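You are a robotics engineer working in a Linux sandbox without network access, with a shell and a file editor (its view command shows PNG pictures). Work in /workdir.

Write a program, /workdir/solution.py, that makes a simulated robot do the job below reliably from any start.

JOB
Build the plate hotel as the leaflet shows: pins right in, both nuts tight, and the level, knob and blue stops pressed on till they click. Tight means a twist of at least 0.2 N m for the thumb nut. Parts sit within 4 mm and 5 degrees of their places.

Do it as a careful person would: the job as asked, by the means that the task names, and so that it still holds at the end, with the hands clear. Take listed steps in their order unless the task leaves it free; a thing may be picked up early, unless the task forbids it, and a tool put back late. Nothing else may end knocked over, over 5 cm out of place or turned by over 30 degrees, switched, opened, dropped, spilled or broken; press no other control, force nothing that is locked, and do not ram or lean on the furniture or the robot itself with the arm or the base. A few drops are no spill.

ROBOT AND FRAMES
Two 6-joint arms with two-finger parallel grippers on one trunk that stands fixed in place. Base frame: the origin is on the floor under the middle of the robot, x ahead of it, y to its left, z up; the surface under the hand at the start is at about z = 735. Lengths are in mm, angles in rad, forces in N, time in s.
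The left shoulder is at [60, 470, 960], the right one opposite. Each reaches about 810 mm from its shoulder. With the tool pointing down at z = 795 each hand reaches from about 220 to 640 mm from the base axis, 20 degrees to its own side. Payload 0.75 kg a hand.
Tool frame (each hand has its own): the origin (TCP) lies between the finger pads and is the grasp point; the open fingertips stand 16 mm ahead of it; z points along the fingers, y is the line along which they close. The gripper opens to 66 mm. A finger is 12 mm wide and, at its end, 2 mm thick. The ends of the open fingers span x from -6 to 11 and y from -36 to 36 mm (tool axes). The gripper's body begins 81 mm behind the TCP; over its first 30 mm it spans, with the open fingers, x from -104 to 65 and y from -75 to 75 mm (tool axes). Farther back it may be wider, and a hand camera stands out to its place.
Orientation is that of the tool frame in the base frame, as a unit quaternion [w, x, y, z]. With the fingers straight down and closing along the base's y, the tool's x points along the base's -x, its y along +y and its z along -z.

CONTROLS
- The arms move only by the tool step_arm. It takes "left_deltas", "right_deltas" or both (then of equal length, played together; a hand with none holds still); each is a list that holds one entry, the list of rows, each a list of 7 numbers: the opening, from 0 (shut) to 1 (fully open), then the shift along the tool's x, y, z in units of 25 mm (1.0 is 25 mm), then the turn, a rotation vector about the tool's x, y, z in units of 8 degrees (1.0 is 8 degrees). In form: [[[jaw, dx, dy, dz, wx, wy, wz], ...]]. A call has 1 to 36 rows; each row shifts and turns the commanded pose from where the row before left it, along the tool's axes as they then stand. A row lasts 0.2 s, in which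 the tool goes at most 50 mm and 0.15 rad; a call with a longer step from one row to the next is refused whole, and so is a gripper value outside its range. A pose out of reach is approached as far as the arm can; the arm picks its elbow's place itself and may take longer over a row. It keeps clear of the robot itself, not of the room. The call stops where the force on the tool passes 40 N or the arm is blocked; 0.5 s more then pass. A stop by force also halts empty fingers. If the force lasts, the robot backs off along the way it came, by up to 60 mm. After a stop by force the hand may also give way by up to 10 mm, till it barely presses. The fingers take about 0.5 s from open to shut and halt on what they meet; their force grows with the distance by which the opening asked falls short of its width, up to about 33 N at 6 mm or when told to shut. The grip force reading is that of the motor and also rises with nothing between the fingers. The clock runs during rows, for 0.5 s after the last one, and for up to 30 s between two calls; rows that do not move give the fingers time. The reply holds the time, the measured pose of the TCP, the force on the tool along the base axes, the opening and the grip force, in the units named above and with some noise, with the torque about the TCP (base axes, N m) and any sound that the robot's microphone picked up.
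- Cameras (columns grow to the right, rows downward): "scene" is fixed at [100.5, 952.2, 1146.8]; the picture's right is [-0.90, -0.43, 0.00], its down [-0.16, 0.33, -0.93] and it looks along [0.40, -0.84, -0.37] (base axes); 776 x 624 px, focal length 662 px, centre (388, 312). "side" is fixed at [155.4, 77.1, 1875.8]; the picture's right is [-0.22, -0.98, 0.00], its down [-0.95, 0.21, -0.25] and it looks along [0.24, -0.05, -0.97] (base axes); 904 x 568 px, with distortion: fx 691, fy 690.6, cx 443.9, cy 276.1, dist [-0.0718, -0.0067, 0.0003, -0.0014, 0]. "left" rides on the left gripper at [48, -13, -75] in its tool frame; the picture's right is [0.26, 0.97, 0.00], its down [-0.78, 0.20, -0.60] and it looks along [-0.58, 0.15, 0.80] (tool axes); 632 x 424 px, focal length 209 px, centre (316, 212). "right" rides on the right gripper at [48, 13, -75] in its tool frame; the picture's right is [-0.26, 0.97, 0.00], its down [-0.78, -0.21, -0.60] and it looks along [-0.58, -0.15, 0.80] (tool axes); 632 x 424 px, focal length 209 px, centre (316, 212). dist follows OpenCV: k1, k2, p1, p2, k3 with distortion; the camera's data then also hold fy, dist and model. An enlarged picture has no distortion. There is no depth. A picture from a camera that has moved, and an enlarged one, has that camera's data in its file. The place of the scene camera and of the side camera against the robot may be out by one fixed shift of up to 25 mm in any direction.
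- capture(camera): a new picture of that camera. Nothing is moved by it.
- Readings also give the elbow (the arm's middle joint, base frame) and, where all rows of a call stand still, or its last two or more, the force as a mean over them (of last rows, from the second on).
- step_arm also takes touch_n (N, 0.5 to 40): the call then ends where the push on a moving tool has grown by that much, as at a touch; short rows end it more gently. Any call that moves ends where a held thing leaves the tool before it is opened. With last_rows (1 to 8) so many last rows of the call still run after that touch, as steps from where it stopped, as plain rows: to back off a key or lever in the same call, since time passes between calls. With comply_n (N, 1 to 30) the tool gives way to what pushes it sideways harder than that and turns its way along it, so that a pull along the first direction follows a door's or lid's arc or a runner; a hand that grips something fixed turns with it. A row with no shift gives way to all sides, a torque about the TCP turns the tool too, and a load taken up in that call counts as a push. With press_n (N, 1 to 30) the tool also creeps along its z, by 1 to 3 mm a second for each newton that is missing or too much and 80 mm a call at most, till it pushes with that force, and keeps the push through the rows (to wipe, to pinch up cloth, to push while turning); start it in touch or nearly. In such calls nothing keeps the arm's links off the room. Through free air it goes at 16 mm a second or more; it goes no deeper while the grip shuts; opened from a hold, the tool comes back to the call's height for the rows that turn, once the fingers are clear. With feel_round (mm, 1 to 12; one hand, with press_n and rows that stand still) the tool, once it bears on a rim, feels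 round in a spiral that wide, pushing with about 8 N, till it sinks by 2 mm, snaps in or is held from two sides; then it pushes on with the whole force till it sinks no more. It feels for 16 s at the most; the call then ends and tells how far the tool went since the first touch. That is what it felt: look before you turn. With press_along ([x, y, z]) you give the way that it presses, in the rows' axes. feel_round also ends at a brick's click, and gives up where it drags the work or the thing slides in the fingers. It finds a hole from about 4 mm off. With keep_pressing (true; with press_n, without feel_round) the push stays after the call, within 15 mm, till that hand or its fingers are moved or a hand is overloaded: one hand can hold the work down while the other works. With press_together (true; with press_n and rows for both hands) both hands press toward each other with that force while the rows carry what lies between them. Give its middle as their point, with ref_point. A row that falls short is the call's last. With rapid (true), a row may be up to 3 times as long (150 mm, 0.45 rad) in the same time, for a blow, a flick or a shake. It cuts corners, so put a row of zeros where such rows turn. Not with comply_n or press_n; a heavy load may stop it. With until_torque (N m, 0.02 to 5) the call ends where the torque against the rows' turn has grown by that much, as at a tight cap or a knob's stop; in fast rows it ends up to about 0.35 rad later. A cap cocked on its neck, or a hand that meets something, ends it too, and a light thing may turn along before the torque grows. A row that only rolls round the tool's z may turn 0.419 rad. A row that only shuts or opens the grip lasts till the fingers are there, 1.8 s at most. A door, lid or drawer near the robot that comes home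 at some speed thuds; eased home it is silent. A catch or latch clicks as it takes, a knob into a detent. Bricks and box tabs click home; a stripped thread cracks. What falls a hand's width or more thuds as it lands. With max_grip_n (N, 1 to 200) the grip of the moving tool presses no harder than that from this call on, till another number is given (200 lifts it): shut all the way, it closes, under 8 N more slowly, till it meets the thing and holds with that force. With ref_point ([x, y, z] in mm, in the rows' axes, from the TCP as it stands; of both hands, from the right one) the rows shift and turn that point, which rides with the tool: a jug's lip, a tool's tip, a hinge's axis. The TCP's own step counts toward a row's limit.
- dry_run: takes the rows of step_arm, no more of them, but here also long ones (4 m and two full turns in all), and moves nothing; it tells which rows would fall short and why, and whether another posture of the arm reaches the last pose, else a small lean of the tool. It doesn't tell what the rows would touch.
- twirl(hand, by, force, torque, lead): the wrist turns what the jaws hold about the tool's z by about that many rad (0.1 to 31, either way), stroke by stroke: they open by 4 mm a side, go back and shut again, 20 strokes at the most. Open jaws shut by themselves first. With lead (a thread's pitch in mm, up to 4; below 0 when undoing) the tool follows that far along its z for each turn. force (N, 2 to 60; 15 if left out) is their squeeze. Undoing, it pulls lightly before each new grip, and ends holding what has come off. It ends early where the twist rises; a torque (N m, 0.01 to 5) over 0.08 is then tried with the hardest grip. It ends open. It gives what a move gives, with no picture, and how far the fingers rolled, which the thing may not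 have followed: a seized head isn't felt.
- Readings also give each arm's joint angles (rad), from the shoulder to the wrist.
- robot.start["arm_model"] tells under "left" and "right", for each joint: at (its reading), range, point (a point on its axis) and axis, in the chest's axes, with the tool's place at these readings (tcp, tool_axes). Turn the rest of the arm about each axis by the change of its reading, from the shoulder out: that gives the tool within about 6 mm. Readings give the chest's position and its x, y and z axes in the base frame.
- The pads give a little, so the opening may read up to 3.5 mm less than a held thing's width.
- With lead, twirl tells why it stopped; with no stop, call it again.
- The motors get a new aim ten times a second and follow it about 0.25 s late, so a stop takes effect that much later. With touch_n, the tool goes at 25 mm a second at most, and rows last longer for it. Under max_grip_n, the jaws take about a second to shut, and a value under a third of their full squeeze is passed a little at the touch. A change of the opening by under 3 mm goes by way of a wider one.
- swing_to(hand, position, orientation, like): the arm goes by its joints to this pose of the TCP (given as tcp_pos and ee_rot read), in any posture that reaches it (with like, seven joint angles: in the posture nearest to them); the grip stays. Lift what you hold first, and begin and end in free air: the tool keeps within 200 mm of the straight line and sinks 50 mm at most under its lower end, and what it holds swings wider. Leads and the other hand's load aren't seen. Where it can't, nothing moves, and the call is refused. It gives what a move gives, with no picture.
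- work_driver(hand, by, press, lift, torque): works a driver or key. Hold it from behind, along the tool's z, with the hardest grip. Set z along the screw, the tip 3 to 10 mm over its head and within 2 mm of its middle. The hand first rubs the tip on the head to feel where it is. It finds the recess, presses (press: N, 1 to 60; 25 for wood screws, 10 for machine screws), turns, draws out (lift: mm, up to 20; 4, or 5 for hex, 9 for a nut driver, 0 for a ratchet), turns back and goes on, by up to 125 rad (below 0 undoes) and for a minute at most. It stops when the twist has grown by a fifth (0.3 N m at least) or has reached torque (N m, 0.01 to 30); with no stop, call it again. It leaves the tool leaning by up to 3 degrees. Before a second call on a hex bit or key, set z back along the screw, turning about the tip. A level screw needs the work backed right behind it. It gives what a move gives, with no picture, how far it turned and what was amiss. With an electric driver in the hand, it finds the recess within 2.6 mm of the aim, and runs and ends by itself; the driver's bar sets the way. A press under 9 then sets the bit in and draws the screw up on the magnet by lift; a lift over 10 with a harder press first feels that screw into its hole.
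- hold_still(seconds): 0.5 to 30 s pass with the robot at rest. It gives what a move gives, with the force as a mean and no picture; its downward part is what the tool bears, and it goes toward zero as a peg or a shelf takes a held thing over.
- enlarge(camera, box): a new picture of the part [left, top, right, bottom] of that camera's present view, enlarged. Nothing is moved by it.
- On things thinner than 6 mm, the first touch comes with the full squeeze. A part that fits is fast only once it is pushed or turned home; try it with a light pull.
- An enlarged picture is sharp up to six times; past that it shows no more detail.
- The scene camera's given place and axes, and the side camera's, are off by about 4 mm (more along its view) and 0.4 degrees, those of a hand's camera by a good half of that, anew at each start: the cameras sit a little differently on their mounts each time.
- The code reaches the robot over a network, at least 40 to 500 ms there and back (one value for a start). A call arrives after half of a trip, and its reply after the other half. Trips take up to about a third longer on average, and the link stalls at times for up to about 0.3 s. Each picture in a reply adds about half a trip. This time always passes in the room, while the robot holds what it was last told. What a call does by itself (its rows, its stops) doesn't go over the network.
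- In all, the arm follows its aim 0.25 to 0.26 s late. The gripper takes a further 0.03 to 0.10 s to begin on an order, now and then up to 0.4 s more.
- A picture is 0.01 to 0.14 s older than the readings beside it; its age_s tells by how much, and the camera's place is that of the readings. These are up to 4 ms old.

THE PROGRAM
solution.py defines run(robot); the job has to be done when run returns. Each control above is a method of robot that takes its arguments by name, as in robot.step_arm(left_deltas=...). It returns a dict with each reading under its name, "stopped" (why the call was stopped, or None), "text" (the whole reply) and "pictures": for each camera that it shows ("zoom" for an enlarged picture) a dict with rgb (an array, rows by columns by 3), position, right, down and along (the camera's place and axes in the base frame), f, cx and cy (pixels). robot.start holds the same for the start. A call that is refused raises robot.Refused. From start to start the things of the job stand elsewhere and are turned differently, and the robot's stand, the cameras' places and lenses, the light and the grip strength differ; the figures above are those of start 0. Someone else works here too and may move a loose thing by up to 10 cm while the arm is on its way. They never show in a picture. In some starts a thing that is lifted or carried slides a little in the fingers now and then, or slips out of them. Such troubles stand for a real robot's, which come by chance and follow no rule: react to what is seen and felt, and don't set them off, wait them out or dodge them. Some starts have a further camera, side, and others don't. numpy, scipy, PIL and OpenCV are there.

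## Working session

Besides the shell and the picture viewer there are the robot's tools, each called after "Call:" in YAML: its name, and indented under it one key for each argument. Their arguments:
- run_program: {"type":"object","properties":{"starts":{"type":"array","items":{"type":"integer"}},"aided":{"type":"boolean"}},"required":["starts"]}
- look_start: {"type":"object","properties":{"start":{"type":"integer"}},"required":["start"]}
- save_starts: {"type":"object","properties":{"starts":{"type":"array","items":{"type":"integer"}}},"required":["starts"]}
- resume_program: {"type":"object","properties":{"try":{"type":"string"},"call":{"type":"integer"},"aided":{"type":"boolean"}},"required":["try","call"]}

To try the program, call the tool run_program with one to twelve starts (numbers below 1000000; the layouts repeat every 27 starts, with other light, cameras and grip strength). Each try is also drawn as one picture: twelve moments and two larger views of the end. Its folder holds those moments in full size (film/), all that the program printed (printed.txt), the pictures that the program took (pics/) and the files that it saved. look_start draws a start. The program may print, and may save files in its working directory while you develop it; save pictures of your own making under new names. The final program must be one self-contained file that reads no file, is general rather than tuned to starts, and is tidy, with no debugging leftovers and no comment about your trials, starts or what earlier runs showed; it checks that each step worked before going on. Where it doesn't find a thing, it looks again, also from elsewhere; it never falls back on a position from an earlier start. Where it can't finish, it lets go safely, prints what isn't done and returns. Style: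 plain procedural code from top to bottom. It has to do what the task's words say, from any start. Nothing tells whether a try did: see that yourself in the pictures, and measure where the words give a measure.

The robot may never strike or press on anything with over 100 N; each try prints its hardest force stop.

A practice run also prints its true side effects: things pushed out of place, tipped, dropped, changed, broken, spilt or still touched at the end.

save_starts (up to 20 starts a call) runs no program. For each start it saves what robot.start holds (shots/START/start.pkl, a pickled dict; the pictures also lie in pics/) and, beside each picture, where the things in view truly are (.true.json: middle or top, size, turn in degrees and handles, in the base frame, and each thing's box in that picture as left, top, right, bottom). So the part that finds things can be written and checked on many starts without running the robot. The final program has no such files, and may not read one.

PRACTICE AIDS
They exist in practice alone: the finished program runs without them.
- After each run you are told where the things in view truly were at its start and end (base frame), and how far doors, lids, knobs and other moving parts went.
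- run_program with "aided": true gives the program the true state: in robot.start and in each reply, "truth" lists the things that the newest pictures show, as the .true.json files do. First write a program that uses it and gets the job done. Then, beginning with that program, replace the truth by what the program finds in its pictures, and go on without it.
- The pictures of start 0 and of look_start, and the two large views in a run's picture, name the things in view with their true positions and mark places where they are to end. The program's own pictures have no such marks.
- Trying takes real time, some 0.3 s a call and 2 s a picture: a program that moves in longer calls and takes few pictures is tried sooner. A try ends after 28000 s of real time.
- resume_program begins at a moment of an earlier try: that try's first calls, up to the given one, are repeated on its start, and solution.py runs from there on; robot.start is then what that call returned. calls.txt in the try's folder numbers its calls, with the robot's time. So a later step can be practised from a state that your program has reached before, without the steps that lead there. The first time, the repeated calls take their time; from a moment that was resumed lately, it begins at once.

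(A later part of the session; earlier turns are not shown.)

```bash
cd /workdir; cat src/f_arm.py src/g_plan.py src/h_look.py
```

```text
# ---------------------------------------------------------------- the arms
# q holds the six joint angles as the motors read them. The soft joints trail their command
# by a sag and by the friction band, so the command runs that much ahead of the path.

UPPER_ARM, FOREARM, WRIST, BEND, OPEN = 305.85, 300.0, 199.75, 0.19596, 66.0
LOWEST = np.array([-2.9, -1.7, 0.5, -2.9, 0.22, -2.9])
HIGHEST = np.array([2.9, 1.2, 2.9, 2.9, 2.1, 2.9])
STIFFNESS = np.array([72, 240, 210, 30, 130, 9]) * 1e3
WANDER = np.array([1.0, 1.0, 1.0, 2.5, 2.0, 2.5]) / 1e3


def link_poses(arm, q):
    s = arm.side
    upper = pose(rot_z(s * q[0]) @ rot_y(q[1] + BEND), (60, -470 * s, 960))
    fore = upper @ pose(rot_y(q[2] - BEND), (0, 0, UPPER_ARM))
    wrist = fore @ pose(rot_z(s * q[3]) @ rot_y(q[4]) @ rot_z(s * q[5]), (0, 0, FOREARM))
    return upper, fore, wrist @ shift(0, 0, WRIST)


def tool_pose(arm, q):
    return link_poses(arm, q)[2]


def jacobian(arm, q):
    """The tool's twist, in its own frame, for a turn of each joint."""
    upper, fore, tool = [inv(tool_pose(arm, q)) @ T for T in link_poses(arm, q)]
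    s = arm.side
    axes = np.array([s * upper[:3, :3] @ rot_y(-q[1] - BEND) @ EZ, upper[:3, 1], fore[:3, 1], s * fore[:3, 2],
                     rot_z(-s * q[5]) @ EY, s * EZ])
    points = np.array([upper[:3, 3], upper[:3, 3], fore[:3, 3]] + [-WRIST * EZ] * 3)
    return np.c_[np.cross(points, axes), axes].T


def joints_for(arm, T):
    """The motor angles that truly bring the tool to T, or None."""
    s, T = arm.side, inv(place(arm.parent)) @ T @ inv(arm.tool.local)
    wrist = T[:3, 3] - WRIST * T[:3, 2] - (60, -470 * s, 960)
    fold = (wrist @ wrist - UPPER_ARM ** 2 - FOREARM ** 2) / (2 * UPPER_ARM * FOREARM)
    if abs(fold) > 1:
        return None
    heading, elbow = np.arctan2(wrist[1], wrist[0]), np.arccos(fold)
    pitch = np.arctan2(norm(wrist[:2]), wrist[2]) - np.arctan2(FOREARM * sin(elbow), UPPER_ARM + FOREARM * fold)
    M = (rot_z(heading) @ rot_y(pitch + elbow)).T @ T[:3, :3]
    q = np.array([s * heading, pitch - BEND, elbow + BEND, s * np.arctan2(M[1, 2], M[0, 2]),
                  np.arccos(np.clip(M[2, 2], -1, 1)), s * np.arctan2(M[2, 1], -M[2, 0])]) - arm.offsets
    return q if (q > LOWEST).all() and (q < HIGHEST).all() else None


def true_pose(arm, q):
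    return place(arm.parent) @ tool_pose(arm, q + arm.offsets) @ arm.tool.local


def set_joints(arm, q):
    """Takes in new motor angles. What the offsets do not explain fades as the arm moves."""
    step = twist_of(inv(tool_pose(arm, arm.q)) @ tool_pose(arm, q))
    kept = np.exp(-norm(step[:3]) / 200 - norm(step[3:]) / 0.8)
    arm.q, arm.basis, arm.local = q, jacobian(arm, q + arm.offsets), tool_pose(arm, q + arm.offsets)
    arm.tool.local = blend(np.eye(4), arm.tool.local, kept)
    noise = (arm.basis * WANDER ** 2) @ arm.basis.T + np.diag([0.2] * 3 + [0] * 3)
    loosen(arm.tool, (1 - kept ** 2) * noise, kept)


def read_joints(arm, reply):
    """The joint readings, refined by the finer reading of the tool's position."""
    q = np.delete(reply[arm.name + "_joint angles"], 2)
    miss = apply(inv(tool_pose(arm, q)), reply[arm.name + "_tcp_pos"])
    J = jacobian(arm, q)[:3]
    return q + J.T @ np.linalg.solve(J @ J.T + 100 * np.eye(3), miss)


def take_reply(reply):
    for arm in room.arms:
        if arm.name + "_tcp_pos" in reply:
            set_joints(arm, read_joints(arm, reply))
            arm.width = float(reply[arm.name + "_grip_width"])
    room.heard += reply["text"].partition("heard:")[2].partition("\n")[0]
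    return reply


def sag_and_band(q):
    """By how much the command has to lead the joints to bear the arm's weight, and to overcome friction."""
    load = 8.1 * sin(q[1] + BEND) + 4.8 * sin(q[1] + q[2])
    return np.array([[0, -2.3 * load, -7.5, 0, 0, 0], [1.9, 4 + abs(load), 5, 3, 2, 2.5]]) / 1e3


def stand_easy(arm):
    """Takes it that the command just bears the arm where it is."""
    arm.goal, arm.strain, arm.aim = arm.q, np.zeros(6), arm.q + sag_and_band(arm.q)[0]


def add_arm(name, stand, start):
    base = add_node(stand, np.eye(4), [1.5, 1.5, 1.5, 0.002, 0.002, 0.002])
    arm = add_node(base, np.eye(4), [0.015, 0.02, 0.025, 0.05, 0.06, 0.06], name=name, offsets=np.zeros(6),
                   side=-1 if name == "left" else 1, width=OPEN, jaw=OPEN)
    arm.q = read_joints(arm, start)
    stand_easy(arm)
    arm.tool = add_node(arm, np.eye(4), [0.8, 0.8, 0.5, 0.003, 0.003, 0.003])
    arm.mount = inv(tool_pose(arm, arm.q)) @ make_picture(start["pictures"][name]).pose
    arm.camera = add_node(arm.tool, arm.mount, [2.5, 2.5, 2.5, 0.005, 0.005, 0.005])
    set_joints(arm, arm.q)
    return arm


def steps_between(arm, a, b, length, angle):
    """Joint angles from a (left out) to b, in steps that move the tool no more than that."""
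    count = 1
    while True:
        path = [a + (b - a) * k / count for k in range(count + 1)]
        poses = [tool_pose(arm, q) for q in path]
        moves = np.array([twist_of(inv(A) @ B) for A, B in zip(poses, poses[1:])])
        excess = max(norm(moves[:, :3], axis=1).max() / length, norm(moves[:, 3:], axis=1).max() / angle)
        if excess <= 1:
            return path[1:]
        count = int(count * excess) + 1


def command(arm, aims, **options):
    """Plays these commanded joint angles. Returns False if the robot stopped the move."""
    aims = [q for a, b in zip([arm.aim] + aims, aims) for q in steps_between(arm, a, b, 48, 0.147)]
    for first in range(0, len(aims), 36):
        rows = []
        for q in aims[first:first + 36]:
            step = twist_of(inv(tool_pose(arm, arm.aim)) @ tool_pose(arm, q))
            rows.append([float(v) for v in (arm.jaw / OPEN, *step[:3] / 25, *step[3:] / radians(8))])
            arm.aim = q
        reply = take_reply(room.robot.step_arm(**{arm.name + "_deltas": [rows]}, **options))
        if reply["stopped"] or "out of reach" in reply["text"]:
            stand_easy(arm)
            return False
    return True


def bear_on(arm, path, **options):
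    """Commands the path of joint angles, even if something holds the tool back."""
    aims = []
    for q in path:
        moving = np.abs(q - arm.goal) > 4e-4
        arm.goal, arm.strain = np.where(moving, q, arm.goal), np.where(moving, np.sign(q - arm.goal), arm.strain)
        sag, band = sag_and_band(arm.goal)
        aims.append(arm.goal + sag + band * arm.strain)
    return command(arm, aims + aims[-1:], **options)


def follow(arm, path):
    """Moves through free air along the path of joint angles."""
    sag, band = sag_and_band(arm.q)
    arm.goal, arm.strain = arm.q, np.clip((arm.aim - arm.q - sag) / band, -1, 1)
    done = bear_on(arm, path)
    sag, band = sag_and_band(arm.q)
    arm.goal, arm.aim = arm.q, arm.q + sag + band * arm.strain
    return done


def press(arm, wrench, rows=3):
    """Pushes with this force and torque (N and N mm, in the tool's frame) from where the tool is."""
    spring = jacobian(arm, arm.q).T @ wrench / STIFFNESS
    sag, band = sag_and_band(arm.q)
    arm.goal, arm.strain = arm.q + spring, np.tanh(spring / band)
    aims = [arm.aim + (arm.goal + sag + band * arm.strain - arm.aim) * (k + 1) / rows for k in range(rows)]
    return command(arm, aims + aims[-1:])


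def relax(arm):
    """Takes all push off the tool, which stays where it is."""
    press(arm, np.zeros(6), 1)


def set_jaw(arm, width, rows=1):
    arm.jaw = float(np.clip(width, 0, OPEN))
    command(arm, [arm.aim] * rows)
# ---------------------------------------------------------------- keeping clear
# A body is a pair of a shape and its pose in the room.

def skin_of(shape):
    """Points along the shape's edges, thinned out for distance checks."""
    if not hasattr(shape, "skin"):
        points = np.vstack(shape.corners + [shape.all_samples[:, :3]])
        cell = np.clip(norm(shape.hi - shape.lo) / 40, 3, 12)
        shape.skin = points[np.unique(points // cell, axis=0, return_index=True)[1]]
    return shape.skin


def gather(bodies):
    """Prepares bodies for many distance checks."""
    poses = np.array([T for _, T in bodies]).reshape(-1, 4, 4)
    return Record(bodies=bodies, back=inv(poses), lo=np.array([s.lo for s, _ in bodies]).reshape(-1, 3),
                  hi=np.array([s.hi for s, _ in bodies]).reshape(-1, 3))


def reach_into(shape, points, limit):
    points = points[((points > shape.lo - limit) & (points < shape.hi + limit)).all(1)]
    return min(limit, depth_outside(shape, points).min()) if len(points) else limit


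def gap(bodies, obstacles, limit):
    """The least distance of the bodies from the gathered obstacles, if that is under limit."""
    for shape, T in bodies:
        M = obstacles.back @ T
        middle = M[:, :3, :3] @ middle_of(shape) + M[:, :3, 3]
        half = np.abs(M[:, :3, :3]) @ (shape.hi - shape.lo) / 2 + limit
        for i in np.flatnonzero(((middle + half > obstacles.lo) & (middle - half < obstacles.hi)).all(1)):
            other = obstacles.bodies[i][0]
            limit = reach_into(other, apply(M[i], skin_of(shape)), limit)
            limit = reach_into(shape, apply(inv(M[i]), skin_of(other)), limit)
            if limit <= 0:
                return limit
    return limit


def height_of(bodies):
    return min((skin_of(shape) @ T[2, :3]).min() + T[2, 3] for shape, T in bodies) - TABLE


def finger_bodies(T, width):
    return [(FINGERS[s], T @ shift(0, s * width / 2, 0)) for s in BOTH]


def arm_bodies(arm, q, width):
    """The fingers, the hand and the two limbs."""
    base = place(arm.parent)
    upper, fore, tool = link_poses(arm, q + arm.offsets)
    T = base @ tool @ arm.tool.local
    return finger_bodies(T, width) + [(HAND, T), (LIMB, base @ fore), (LIMB, base @ upper)]


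def other_arm(arm):
    return room.arms[arm is room.arms[0]]


def load_of(arm):
    return [t for t in room.things if rides_on(t, arm.tool)]


def surroundings(arm, without=()):
    """The bodies that this arm has to keep clear of."""
    other = other_arm(arm)
    return ([body_of(t) for t in room.things
             if not any(rides_on(t, node) for node in (arm.tool, *without))]
            + arm_bodies(other, other.q, other.width))


def moving_bodies(arm, q, width):
    T = true_pose(arm, q) @ inv(place(arm.tool))
    return arm_bodies(arm, q, width)[:4] + [(t.shape, T @ place(t)) for t in load_of(arm)]


def clearance(arm, q, width, obstacles, limit):
    bodies = moving_bodies(arm, q, width)
    return gap(bodies, obstacles, min(limit, height_of(bodies)))


def way_is_clear(arm, stops, obstacles, margin):
    """Whether the way through these joint angles keeps the margin, which narrows toward its ends."""
    width = max(arm.jaw, arm.width)
    path = [q for a, b in zip(stops, stops[1:]) for q in steps_between(arm, a, b, 14, 0.09)]
    spare = [clearance(arm, q, width, obstacles, margin) for q in (stops[0], stops[-1])]
    for k in sorted(range(len(path)), key=lambda k: k * 0.618034 % 1):
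        needed = min(margin, spare[0] - 1 + 1.5 * k, spare[1] - 1 + 1.5 * (len(path) - 1 - k))
        if clearance(arm, path[k], width, obstacles, margin) < needed:
            return False
    return True


def raised(arm, q, amounts):
    """q with the shoulder raised and the elbow folded by these angles."""
    return np.clip(q + [0, -amounts[0] - amounts[1] / 2, amounts[1], 0, 0, 0], LOWEST, HIGHEST)


def find_way(arm, goal):
    """Joint angles to pass through on the way to goal, or None."""
    obstacles, chance = gather(surroundings(arm)), np.random.RandomState(0)
    lifts = [(0, 0), (0.12, 0), (0.25, 0), (0.2, 0.4), (0.4, 0.2), (0.55, 0.5)]
    ways = sorted(itertools.product(lifts, lifts), key=np.sum)
    ways += list(chance.uniform((-0.1, -0.4), (0.7, 1.0), (60, 2, 2)))
    for margin, (first, last) in itertools.product((24, 12), ways):
        stops = [arm.q, raised(arm, arm.q, first), raised(arm, goal, last), goal]
        if way_is_clear(arm, stops, obstacles, margin):
            return stops
    return None


def eased(arm, stops):
    """A path through the stops that starts and ends slowly."""
    fine = np.array([stops[0]] + [q for a, b in zip(stops, stops[1:]) for q in steps_between(arm, a, b, 6, 0.02)])
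    moves = np.array([twist_of(inv(tool_pose(arm, a)) @ tool_pose(arm, b)) for a, b in zip(fine, fine[1:])])
    cost = np.r_[0, np.cumsum(np.maximum(norm(moves[:, :3], axis=1) / 40, norm(moves[:, 3:], axis=1) / 0.135) + 1e-9)]
    count = int(cost[-1] + 2.5)
    pace = np.minimum(np.minimum(np.arange(count) + 1, count - np.arange(count) - 0.4), 2.5)
    return list(np.array([np.interp(np.cumsum(pace) / pace.sum() * cost[-1], cost, j) for j in fine.T]).T)


def travel(arm, goal):
    stops = find_way(arm, goal)
    return stops is not None and follow(arm, eased(arm, stops))


def line_to(arm, T, step=8, start=None):
    """Joint angles that take the tool straight to T, or None."""
    start = place(arm.tool) if start is None else start
    move = twist_of(inv(start) @ T)
    count = int(max(norm(move[:3]) / step, norm(move[3:]) / 0.1)) + 1
    path = [joints_for(arm, blend(start, T, (k + 1) / count)) for k in range(count)]
    if any(q is None for q in path) or np.abs(np.diff([path[0]] + path, axis=0)).max() > 0.8:
        return None
    return path


def glide(arm, T, step=8):
    path = line_to(arm, T, step)
    return path is not None and follow(arm, path)


def park(arm):
    goal = np.array([-0.25, -0.6, 1.9, 0, 1.3, 0])
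    if np.abs(arm.q - goal)[:3].max() > 0.1:
        travel(arm, np.r_[goal[:5], arm.q[5]])


def awkwardness(q):
    """A cost for postures near the arm's limits or a straight wrist."""
    near = np.minimum(q - LOWEST, HIGHEST - q)
    return np.square(np.maximum(1 - near / [0.3, 0.2, 0.35, 0.3, 0.35, 0.3], 0)).sum() + 0.1 * abs(q[3])
# ---------------------------------------------------------------- looking

def shoot(arm, part=None):
    """A picture from the hand's camera, or an enlarged part of it."""
    if part is None:
        picture = make_picture(room.robot.capture(camera=arm.name)["pictures"][arm.name])
    else:
        picture = make_picture(room.robot.enlarge(camera=arm.name, box=[int(v) for v in part])["pictures"]["zoom"])
    miss = twist_of(inv(tool_pose(arm, arm.q)) @ picture.pose @ inv(arm.mount))
    J = jacobian(arm, arm.q) * np.array([1, 1, 1, 600, 600, 600])[:, None]
    set_joints(arm, arm.q + J.T @ np.linalg.solve(J @ J.T + 100 * np.eye(6), miss * [1, 1, 1, 600, 600, 600]))
    return picture


def frame_round(arm, points, margin):
    """The part of the camera's view that holds these points and a margin in mm."""
    X = apply(inv(place(arm.camera)), points)
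    X = X[in_picture(arm.lens, X, -60)]
    if not len(X):
        return None
    uv, slack = project(arm.lens, X), margin * arm.lens.f / X[:, 2:]
    lo, hi = np.maximum((uv - slack).min(0), 0), np.minimum((uv + slack).max(0), arm.lens.size)
    half = arm.lens.size * np.clip(((hi - lo) / arm.lens.size).max(), 0.2, 1) / 2
    middle = np.clip((lo + hi) / 2, half, arm.lens.size - half)
    return None if half[0] > 0.42 * arm.lens.size[0] else [*(middle - half), *(middle + half)]


def blockers_for(arm, thing, camera, q=None):
    """What may hide the thing from the arm's camera, as seen from there."""
    other, back = other_arm(arm), inv(camera)
    tool = camera @ inv(arm.camera.local)
    carried = tool @ inv(place(arm.tool))
    found = [(shape, back @ T, 0.8) for shape, T in finger_bodies(tool, arm.width)]
    found += [(shape, back @ T, 8) for shape, T in arm_bodies(other, other.q, other.width)]
    return found + [(t.shape, back @ (carried if rides_on(t, arm.tool) else np.eye(4)) @ place(t), 0.3)
                    for t in room.things if t is not thing and t.kind != "unseen"]


def fit_from_coarse(pictures, shape, start, Z, S, blockers, slack):
    """Fits in ever sharper pictures, as wide at first as the prior (Z, S) asks for, up to slack mm."""
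    fit, bodies = Record(pose=start, cov=S, match=0.0, count=0, score=0.0), [(shape, np.eye(4))]
    sharpest = max(p.f for p in pictures)
    for usable in [p for p in pictures if p.f < 0.4 * sharpest], pictures:
        edges = edges_in_view(usable, bodies, fit.pose, (), 12)
        if len(edges):
            picture = max(usable, key=lambda p: p.f)
            J = edge_geometry(picture, edges, fit.pose)[2]
            doubt = 1.5 * np.sqrt(np.percentile(((J @ fit.cov) * J).sum(1), 80))
            first = np.clip(min(doubt, slack * np.median(norm(J[:, :3], axis=1))), 2.5, 14)
            fit = fit_pose(usable, bodies, fit.pose, S, blockers, np.geomspace(first, 1, 4 if first < 5 else 6), Z)
    return fit


def fit_noise(shape, Z, f):
    """What one fit can be off by, however many edges agree: most along the line of sight."""
    size, middle = norm(shape.hi - shape.lo), middle_of(shape)
    sight = Z[:3, :3].T @ apply(Z, middle)
    blur = 0.08 + 0.25 * norm(sight) / f
    noise = np.diag([blur ** 2] * 3 + [(2 * blur / size) ** 2] * 3)
    noise[:3, :3] += np.outer(sight, sight) * (1.5 * blur / size) ** 2
    return adjoint(shift(middle)) @ noise @ adjoint(shift(middle)).T


def fit_thing(arm, pictures, thing, slack=10, thorough=False):
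    """Fits the thing to the pictures, near where it is believed to be."""
    shape, blockers = thing.shape, blockers_for(arm, thing, place(arm.camera))
    Z, H = relative(thing, arm.camera)
    S = H @ room.cov @ H.T + fit_noise(shape, Z, max(p.f for p in pictures))
    fit = fit_from_coarse(pictures, shape, Z, Z, S, blockers, slack)
    for _ in range(2 * thorough):
        start = slide_to_fit(pictures[0], shape, fit.pose, blockers, S) if fit.match < 0.92 else fit.pose
        if np.abs(apply(start, [shape.lo, shape.hi]) - apply(fit.pose, [shape.lo, shape.hi])).max() < 1:
            break
        fit = max(fit, fit_from_coarse(pictures, shape, start, Z, S, blockers, 1.2), key=lambda fit: fit.score)
    fit.H, fit.S, fit.change = H, S, twist_of(inv(Z) @ fit.pose)
    fit.surprise = fit.change @ inv(S) @ fit.change
    return fit


def observe(arm, pictures, thing, least=0.55):
    """Whether the thing is where it is believed to be; if so, that is taken in. None if out of sight."""
    fit = fit_thing(arm, pictures, thing)
    if fit.count < 12:
        return None
    if fit.match < least or fit.surprise > 40:
        return False
    correct(fit.H, fit.S, fit.change, fit.cov)
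    return True


def calibrate_camera(arm, picture):
    """Finds how the camera sits on the hand, from the fingers in its picture."""
    Z, H = relative(arm.tool, arm.camera)
    S = H @ room.cov @ H.T + np.diag(np.square([0.15, 0.15, 0.2, 0.001, 0.001, 0.001]))
    fit = fit_pose([picture], finger_bodies(np.eye(4), arm.width), Z, S, (), (10, 8, 6, 4, 3, 2, 1.4, 1.4))
    if fit.match > 0.5:
        correct(H, S, twist_of(inv(Z) @ fit.pose), fit.cov)
    arm.lens = Record(f=picture.f, centre=picture.centre, size=picture.size)


def views_of(arm, point, distance, leans, across):
    """Joint angles that put the point into the clear half of the picture, the handiest first."""
    hold = inv(arm.camera.local @ pose(rot_x(0.45)) @ shift(0, 0, distance))
    found = []
    for lean, heading, roll in itertools.product(radians(leans), range(12), range(12)):
        ray = pose(rot_z(heading * pi / 6) @ rot_y(pi - lean) @ rot_z(roll * pi / 6), point)
        q = joints_for(arm, ray @ hold) if lean > 0 or heading == 0 else None
        if q is not None:
            askew = 0 if across is None else 1 - ray[:3, 0] @ across
            found.append((awkwardness(q) + 2 * lean + 0.15 * np.abs(q - arm.q).sum() + 6 * askew, q))
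    return [q for _, q in sorted(found, key=lambda item: item[0])]


def go_and_view(arm, point, distance, leans=(0, 15, 30, 45), across=None):
    """Brings the camera to where it sees the point, the picture's right along across if that is given."""
    obstacles = gather(surroundings(arm))
    for q in views_of(arm, point, distance, leans, across):
        if clearance(arm, q, max(arm.jaw, arm.width), obstacles, 30) >= 30 and travel(arm, q):
            return True
    return False


def shoot_clear_half(arm):
    width, height = arm.lens.size
    return [shoot(arm, (left * width, 0, (left + 0.55) * width, 0.55 * height)) for left in (0, 0.45)]
```

```bash
cd /workdir; cat src/i_find.py src/j_grip.py
```

```text
# ---------------------------------------------------------------- finding things on the table

KIT = {"foot": 1, "leaflet": 1, "nest": 4, "upright": 2, "bar": 1, "target": 1,
       "knob": 1, "level": 1, "pin": 2, "stop": 4, "post": 1, "nut": 2}
COLOURS = {"knob": "red", "level": "green", "pin": "yellow", "stop": "blue", "post": "dark", "nut": "dark"}
SEARCH = {"foot": ((0, 2 * pi), [0]), "leaflet": ((-2, -1.1), [0]), "bar": ((0, pi), [0]),
          **dict.fromkeys(("nest", "upright"), ((0, pi), [0, pi])),
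          "pin": ((0, pi), [a + b for a in (0, pi) for b in (0, 0.4, -0.4)]),
          **dict.fromkeys(("post", "target"), ((0, pi), [0, 0.5, -0.5]))}
WHOLE_TABLE = 530, 0, 750


def ramp(value, lo, hi):
    return np.clip((value - lo) / (hi - lo), 0, 1).astype(np.float32)


def table_points(arm, uv):
    """Where the rays through these pixels meet the table's plane; far away for those that miss it."""
    camera = place(arm.camera)
    rays = np.c_[(uv - arm.lens.centre) / arm.lens.f, np.ones(len(uv))] @ camera[:3, :3].T
    return camera[:3, 3] + rays * (camera[2, 3] - TABLE) / np.maximum(-rays[:, 2:], 0.05)


def colour_classes(tone, bench):
    """How well each pixel fits each class of colour, judged against the blue of the table."""
    red, green, blue = np.moveaxis(tone, 2, 0)
    light, warm, fresh = (red + green + blue) / 3, red - blue, green - (red + blue) / 2
    bluish = bench & (warm < np.percentile(warm[bench], 12) + 0.07)
    warm, fresh = warm - np.median(warm[bluish]), fresh - np.median(fresh[bluish])
    plain = (bench & (np.abs(warm) < 0.07)).astype(np.float32)
    total, weight = [cv2.blur(m, (121, 121)) for m in (plain * light, plain)]
    light = light - (total + 0.02 * np.median(light[bluish])) / (weight + 0.02)
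    table = ramp(np.abs(warm), 0.17, 0.09) * ramp(light, 0.3, 0.15) * ramp(light, -0.9, -0.6)
    return dict(table=table, solid=1 - table, blue=ramp(warm, -0.1, -0.3),
                dark=ramp(light, -0.25, -0.55) * ramp(warm, 0, 0.12) * ramp(warm, 0.8, 0.6),
                red=ramp(warm, 0.5, 0.8) * ramp(fresh, -0.08, -0.2),
                green=ramp(warm, 0.15, 0.35) * ramp(fresh - 0.5 * warm, -0.17, -0.08) * ramp(fresh, 0.04, 0.12),
                yellow=ramp(warm, 0.4, 0.65) * ramp(fresh, -0.06, 0.04) * ramp(fresh - 0.5 * warm, -0.08, -0.17))


def colour_maps(arm, pictures):
    """The classes of colour over the camera's whole view; "free" marks where the table could show."""
    camera, size = place(arm.camera), tuple(int(v) for v in arm.lens.size)
    uv = np.stack(np.meshgrid(np.arange(1.5, size[0], 4), np.arange(1.5, size[1], 4)), -1)
    points = table_points(arm, uv.reshape(-1, 2))
    free = unhidden(apply(inv(camera), points + 2 * EZ), blockers_for(arm, None, camera))
    bench = free & (np.abs(points[:, :2] - (530, 0)) < (360, 620)).all(1)
    free, bench = [cv2.resize(m.reshape(uv.shape[:2]).astype(np.uint8), size) > 0 for m in (free, bench)]
    maps = {"free": np.zeros(size[::-1], np.float32)}
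    for picture in pictures:
        scale = arm.lens.f / picture.f
        M = np.c_[np.eye(2) * scale, arm.lens.centre - picture.centre * scale]
        tone = cv2.warpAffine(picture.tone, M, size, flags=cv2.INTER_NEAREST)
        shown = tone[..., 0] > 0
        if (shown & bench).sum() > 500:
            for name, image in dict(colour_classes(tone, shown & bench), free=free).items():
                maps.setdefault(name, 0 * maps["free"])[shown] = image[shown]
    return maps


def probes_of(thing, rest):
    """Pairs of a colour and points of a resting thing that show it: first inside it, then beside it."""
    kind, shape, back = thing.kind, thing.shape, inv(rest)
    large = kind in ("foot", "leaflet")
    margin, top = (7, 70) if large else (5, np.inf)
    points = np.random.RandomState(0).uniform(shape.lo - 2 * margin, shape.hi + 2 * margin, (20000, 3))
    depth, feet = depth_outside(shape, points), apply(back, apply(rest, points) * (1, 1, 0))
    covered = sight_blocked(shape, apply(back, 1e4 * EZ), feet, 0.8 * margin).any(1)
    rim = np.minimum(points - shape.lo, shape.hi - points)[:, shape.hi - shape.lo > 100].min(1, initial=99)
    points = apply(rest, points)
    low = (points[:, 2] > 0) & (points[:, 2] < top)
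    inside = points[(depth < -1) & low & ((rim > 5) & (rim < 16) if large else True)]
    beside = points[(depth > margin) & (depth < 1.5 * margin) & low & ~covered]
    probes = [(COLOURS.get(kind, "solid"), inside[:40]), ("table", beside[:40])]
    return probes + [("dark", points[(depth < 0) & (points[:, 2] > 22)][:24])] * (kind == "foot")


def map_values(arm, image, points):
    """The image's values at rows of points in the room; zero outside it."""
    uv = project(arm.lens, apply(inv(place(arm.camera)), points)).astype(np.float32)
    return np.vstack([cv2.remap(image, uv[k:k + 30000], None, cv2.INTER_NEAREST) for k in range(0, len(uv), 30000)])


def likely_spots(arm, maps, probes, turns, near, count):
    """The places and turns on the table where the probes best fit the colours; near is (x, y, radius)."""
    colour, inside = probes[0]
    size = norm(inside[:, :2], axis=1).max()
    step = np.clip(size / 20, 2.5, 7)
    grid = np.stack(np.meshgrid(*[np.arange(c - near[2], c + near[2], step) for c in near[:2]], [TABLE]), -1)
    grid = grid.reshape(-1, 3)
    nearby = cv2.dilate(maps[colour] * maps["free"], np.ones((9, 9) if size > 90 else (1, 1)))
    grid = grid[(np.abs(grid[:, :2] - (530, 0)) < (360, 720)).all(1)
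                & (map_values(arm, nearby, grid[:, None] + np.percentile(inside[:, 2], 25) * EZ)[:, 0] > 0.4)]
    if not len(grid):
        return []
    turns = np.arange(*turns, np.clip(2.2 * step / size, 0.07, 0.4))
    scores = np.ones((len(turns), len(grid)))
    for colour, points in probes:
        image = (maps[colour] - 0.6) * maps["free"]
        scores *= [1 + map_values(arm, image, grid[:, None] + points @ rot_z(a).T).mean(1) / 0.6 for a in turns]
    found = []
    while len(found) < count and scores.max() > 1.25:
        a, k = np.unravel_index(scores.argmax(), scores.shape)
        found.append(pose(rot_z(turns[a]), grid[k]))
        scores[:, norm(grid - grid[k], axis=1) < 20 + size / 3] = 0
    return found


def set_on_table(thing, T, doubt):
    """Believes the thing to rest at T, give or take doubt in mm and a hundredth of that in rad."""
    thing.parent, thing.local = None, T
    level = [5, 0.04, 0.04] if thing.kind == "leaflet" else [0.3, 0.003, 0.003]
    loosen(thing, spread_at(upright_frame(thing), [doubt, doubt, *level, doubt / 100]), 0)


def rate_guess(arm, pictures, maps, thing, spot, rest, probes):
    """Fits the thing as resting near the spot; the fit's merit is zero if it is not there."""
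    kind, shape = thing.kind, thing.shape
    set_on_table(thing, spot @ rest, 30)
    fit = fit_thing(arm, pictures, thing, np.clip(norm(shape.hi) / 20, 3, 10))
    fit.guess, T = thing.local, thing.local @ twist_pose(fit.change)
    inside, beside = [apply(T @ inv(rest), points)[None] for _, points in probes[:2]]
    shown = map_values(arm, maps["free"], np.hstack([inside, beside])).mean()
    filled = map_values(arm, maps[probes[0][0]], inside).mean()
    others = gather([body_of(t) for t in room.things if t.kind not in ("unseen", "stand")])
    sound = (fit.match > 0.72 and fit.count > 15 and fit.surprise < 30 and filled > 0.45 * shown
             and shown > {"foot": 0.6, "leaflet": 0.6, "nest": 0.75, "upright": 0.75}.get(kind, 0.93)
             and gap([(shape, T)], others, 0) > -4)
    fit.merit = sound * fit.match ** 2 * fit.score
    if room.verbose: print('   ',kind, spot[:2, 3], round(yaw_of(spot), 2), 'match',round(fit.match, 2), fit.count, round(fit.score), 'sur',round(fit.surprise, 1),'shown', round(shown, 2),'filled',round(filled,2),sound)
    return fit


def find_in_view(arm, pictures, maps, thing, near=WHOLE_TABLE):
    """Looks for a missing thing in these pictures."""
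    kind, rest = thing.kind, KINDS[thing.kind].rest
    probes = probes_of(thing, rest)
    turns, flips = SEARCH.get(kind, ((0, 0.01), [0]))
    for spot in likely_spots(arm, maps, probes, turns, near, 3):
        best = max((rate_guess(arm, pictures, maps, thing, spot @ pose(rot_z(a)), rest, probes) for a in flips),
                   key=lambda fit: fit.merit)
        if best.merit > 0:
            set_on_table(thing, best.guess, 30)
            correct(best.H, best.S, best.change, best.cov)
            room.missing.remove(thing)
            room.things.append(thing)
            return True
    return False


def lose(thing):
    thing.built = False
    room.things.remove(thing)
    room.missing.append(thing)


def study(arm, pictures):
    """Follows up the known things in these pictures and looks for the missing ones."""
    for thing in sorted(room.things, key=lambda t: -norm(t.shape.hi)):
        if thing.kind in KIT and thing.kind != "leaflet":
            observe(arm, pictures, thing, 0.65)
    for kind in KIT:
        for thing in [t for t in room.missing if t.kind == kind]:
            maps = colour_maps(arm, pictures)
            if "table" not in maps or not find_in_view(arm, pictures, maps, thing):
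                break


SURVEY = [((480, 130), 430, (0, 15, 30), 0), ((330, 280), 420, (0, 15), 0), ((660, 280), 400, (0, 15, 30), 0),
          ((470, 60), 300, (45,), 1), ((470, 60), 300, (45,), -1)]
SECOND_LOOKS = [((x, y), 330, (0, 15, 30), quarter) for quarter in (0, 2)
                for x, y in ((700, 480), (300, 480), (500, 450), (290, 80), (720, 100), (520, 200))]


def scan(arm, views, needed=None):
    """Studies the table from these views on the arm's side, all of them or while needed() holds."""
    for (x, y), distance, leans, quarter in views:
        if needed is None or needed():
            arm.jaw = arm.jaw if load_of(arm) else OPEN
            across = rot_z(arm.side * quarter * pi / 2) @ EY
            if go_and_view(arm, (x, -arm.side * y, TABLE), distance, leans, across):
                study(arm, shoot_clear_half(arm))


def look_for(kinds):
    """Searches the table for the missing things of these kinds."""
    def needed():
        return any(t.kind in kinds for t in room.missing)
    for views, arm in itertools.product((SECOND_LOOKS[:6], SURVEY[:3] + SECOND_LOOKS[6:]), room.arms[::-1]):
        if needed():
            park(other_arm(arm))
            scan(arm, views, needed)
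    return not needed()


def survey():
    """Finds the kit and, from seeing it in many postures, the arms' offsets."""
    unseen = add_thing("unseen", None, np.eye(4))
    for arm in room.arms:
        park(other_arm(arm))
        scan(arm, SURVEY)
    look_for(KIT)
    room.things.remove(unseen)
# ---------------------------------------------------------------- choosing a grip
# A seat says where a kind of part belongs in a parent. The part enters along the seat's way,
# by its depth, and waits for that at the stage.

BACK_OFF, SPARE, LOW_LEAN = 65, 14, radians(70)


def make_seat(kind, parent, at, depth, force, way=-EZ, aside=None):
    stage = -way * (depth + 28) if aside is None else aside - way * (depth + 8)
    return Record(kind=kind, parent=parent, local=shift(at), depth=depth, force=force, way=way, stage=stage)


def seat_pose(seat):
    return seat.local if seat.parent is None else place(seat.parent) @ seat.local


@functools.cache
def grips_of(kind):
    """The tool's poses on the part, each with the width that it grips."""
    found = []
    for (point, across, width), angle, flip in itertools.product(KINDS[kind].grips, np.arange(48) * pi / 24, BOTH):
        along, closing = turn(across * angle) @ -EZ, flip * across
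        R, rest = np.c_[np.cross(closing, along), closing, along], KINDS[kind].rest
        grip = pose(R, point - R @ PAD)
        grip = shift(rest[2, :3] * max(0, 2.5 - TABLE - height_of(finger_bodies(rest @ grip, width)))) @ grip
        if ((len(KINDS[kind].turns) != 24 or angle < pi) and lean_of(rest @ grip) < LOW_LEAN and gap(
                finger_bodies(grip, width + 5) + [(HAND, grip)], gather([(KINDS[kind].shape, np.eye(4))]), 1) > 0):
            found.append((grip, width))
    return found


def lean_of(T):
    return np.arccos(np.clip(-T[2, 2], -1, 1))


def reach_through(arm, poses):
    """The joint angles for these tool poses and their awkwardness, if they join up."""
    path = []
    for T in poses:
        path.append(joints_for(arm, T))
        if path[-1] is None or np.abs(path[-1] - path[0]).max() > 1.1:
            return None
    return Record(poses=poses, path=path, cost=max(awkwardness(q) for q in path))


def pick_options(arm, T, kind, grip):
    """Ways to take a part at T by this grip: tool poses for gripping, coming and lifting."""
    found = []
    for symmetry in KINDS[kind].turns:
        tool = T @ symmetry @ grip
        if lean_of(tool) < LOW_LEAN:
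            option = reach_through(arm, [tool, tool @ shift(0, 0, -BACK_OFF), shift(0, 0, 45) @ tool])
            if option:
                option.symmetry = symmetry
                option.cost += 0.6 * lean_of(tool) ** 2
                found.append(option)
    return sorted(found, key=lambda option: option.cost)


def seat_options(arm, seat, grip):
    """Ways to seat a part by this grip: tool poses for seated, leaving and waiting at the stage."""
    found, goal = [], seat_pose(seat)
    least, most = (0, LOW_LEAN) if seat.parent is None else KINDS[seat.kind].tilts
    for symmetry in KINDS[seat.kind].turns:
        tool = goal @ symmetry @ grip
        if least <= lean_of(tool) <= most:
            option = reach_through(arm, [tool, tool @ shift(0, 0, -50), shift(goal[:3, :3] @ seat.stage) @ tool])
            if option:
                option.symmetry = symmetry
                found.append(option)
    return sorted(found, key=lambda option: option.cost)


def crowding(arm, option, width, obstacles):
    """A cost for passing close to things, infinite if the hand would touch one, and for poses that have failed."""
    q, cost = option.path, 0
    for angles in q[0], (q[0] + q[1]) / 2, q[1], q[2]:
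        bodies = arm_bodies(arm, angles, min(width + SPARE, OPEN))
        tips, hand = gap(bodies[:2], obstacles, 9), gap(bodies[2:4], obstacles, min(20, height_of(bodies[2:4])))
        if tips < 2 or hand < 7 or height_of(bodies[:2]) < 2:
            return np.inf
        cost = max(cost, (9 - tips) / 5 + (20 - hand) / 12)
    misses = [twist_of(inv(T) @ option.poses[0]) for T in room.letdowns]
    return cost + sum(0.8 for miss in misses if norm(miss[:3]) < 15 and norm(miss[3:]) < 0.4)


def seen_near(arm, shape, T, point, blockers):
    """How many of the shape's edge samples near a point show; all as seen from the camera."""
    edges = edges_in_view([arm.lens], [(shape, np.eye(4))], T, blockers, 1)
    return (norm(apply(T, edges[:, :3]) - point, axis=1) < 35).sum()


def blindness(arm, seat, option, grip, width):
    """A cost for not seeing the seat and the part's leading end from the stage."""
    if seat.parent is None:
        return 0
    back, shape, goal = inv(option.poses[2] @ arm.camera.local), KINDS[seat.kind].shape, seat_pose(seat)
    fingers = [(s, back @ T, 0.8) for s, T in finger_bodies(option.poses[2], width)]
    others = [(t.shape, back @ place(t), 0.3) for t in room.things if t.built and t is not seat.parent]
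    part, tip = back @ option.poses[2] @ inv(grip), leading_end(seat.kind)
    counts = [seen_near(arm, shape, part, apply(part, tip), fingers),
              seen_near(arm, seat.parent.shape, back @ place(seat.parent),
                        apply(back @ goal, tip - seat.depth * seat.way), fingers + others + [(shape, part, 0.3)])]
    return sum(1.5 * np.exp(-count / 25) for count in counts)


def leading_end(kind):
    return np.array({"nest": (0, 83, 0), "pin": (0, 29, 0)}.get(kind, (0, 0, 0)), float)


def best_of(options, penalty):
    """The cheapest of options that are sorted by cost, once a penalty is added."""
    best = None
    for option in options:
        if best is not None and option.cost >= best.total - 0.15:
            break
        option.total = option.cost + penalty(option)
        if option.total < (np.inf if best is None else best.total):
            best = option
    return best


def plan_move(parts, seats, bound=np.inf):
    """The best way to bring one of the parts into one of the seats, or None."""
    kind, drafts, best = parts[0].kind, [], None
    for arm, (grip, width) in itertools.product(room.arms, grips_of(kind)):
        puts = [(seat, seat_options(arm, seat, grip)) for seat in seats]
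        if any(options for _, options in puts):
            for part in parts:
                picks = pick_options(arm, place(part), kind, grip)
                drafts += [Record(cost=picks[0].cost + options[0].cost, arm=arm, grip=grip, width=width, part=part,
                                  seat=seat, picks=picks, puts=options) for seat, options in puts if picks and options]
    for plan in sorted(drafts, key=lambda plan: plan.cost):
        if plan.cost >= bound - 0.15:
            break
        arm, obstacles = plan.arm, gather([body_of(t) for t in room.things if t is not plan.part])
        plan.put = best_of(plan.puts, lambda option: crowding(arm, option, plan.width, obstacles))
        plan.pick = plan.put and best_of(plan.picks, lambda option: crowding(arm, option, plan.width, obstacles))
        if plan.pick:
            plan.total = plan.pick.total + plan.put.total + blindness(arm, plan.seat, plan.put, plan.grip, plan.width)
            if plan.total < bound:
                best, bound = plan, plan.total
    return best


def free_spots(part):
    """Seats on the table with room around them, in a mixed order that starts near the part."""
    rest, chance, spots = KINDS[part.kind].rest, room.chance, []
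    obstacles = gather([body_of(t) for t in room.things if t is not part])
    for x, y, yaw in chance.uniform((280, -480, -pi), (640, 480, pi), (500, 3)):
        spot = make_seat(part.kind, None, (0, 0, 0), 0, 0, -rest[2, :3])
        spot.local = pose(rot_z(yaw), (x, y, TABLE)) @ rest
        if gap([(part.shape, spot.local)], obstacles, 18) >= 18:
            spots.append(spot)
    return sorted(spots, key=lambda spot: norm(spot.local[:3, 3] - centre_of(part)) * chance.uniform(0.2, 1) + 200
                  * chance.uniform())


def plan_by_table(parts, seats, bound):
    """The first of two moves that bring a part to a seat by way of the table and cost less than bound."""
    best = None
    for count, (part, spot) in enumerate(pair for pairs in zip(*[[(p, s) for s in free_spots(p)] for p in parts])
                                         for pair in pairs):
        if count > (25 if best or bound < np.inf else 150):
            break
        lying, part.local = part.local, spot.local
        second = plan_move([part], seats, bound)
        part.local = lying
        first = second and plan_move([part], [spot], bound - second.total)
        if first:
            best, bound = first, first.total + second.total
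    return best


def plan_next(parts, seats):
    direct = plan_move(parts, seats)
    if direct and direct.total < 4.5:
        return direct
    return plan_by_table(parts, seats, direct.total - 1.5 if direct else np.inf) or direct
```

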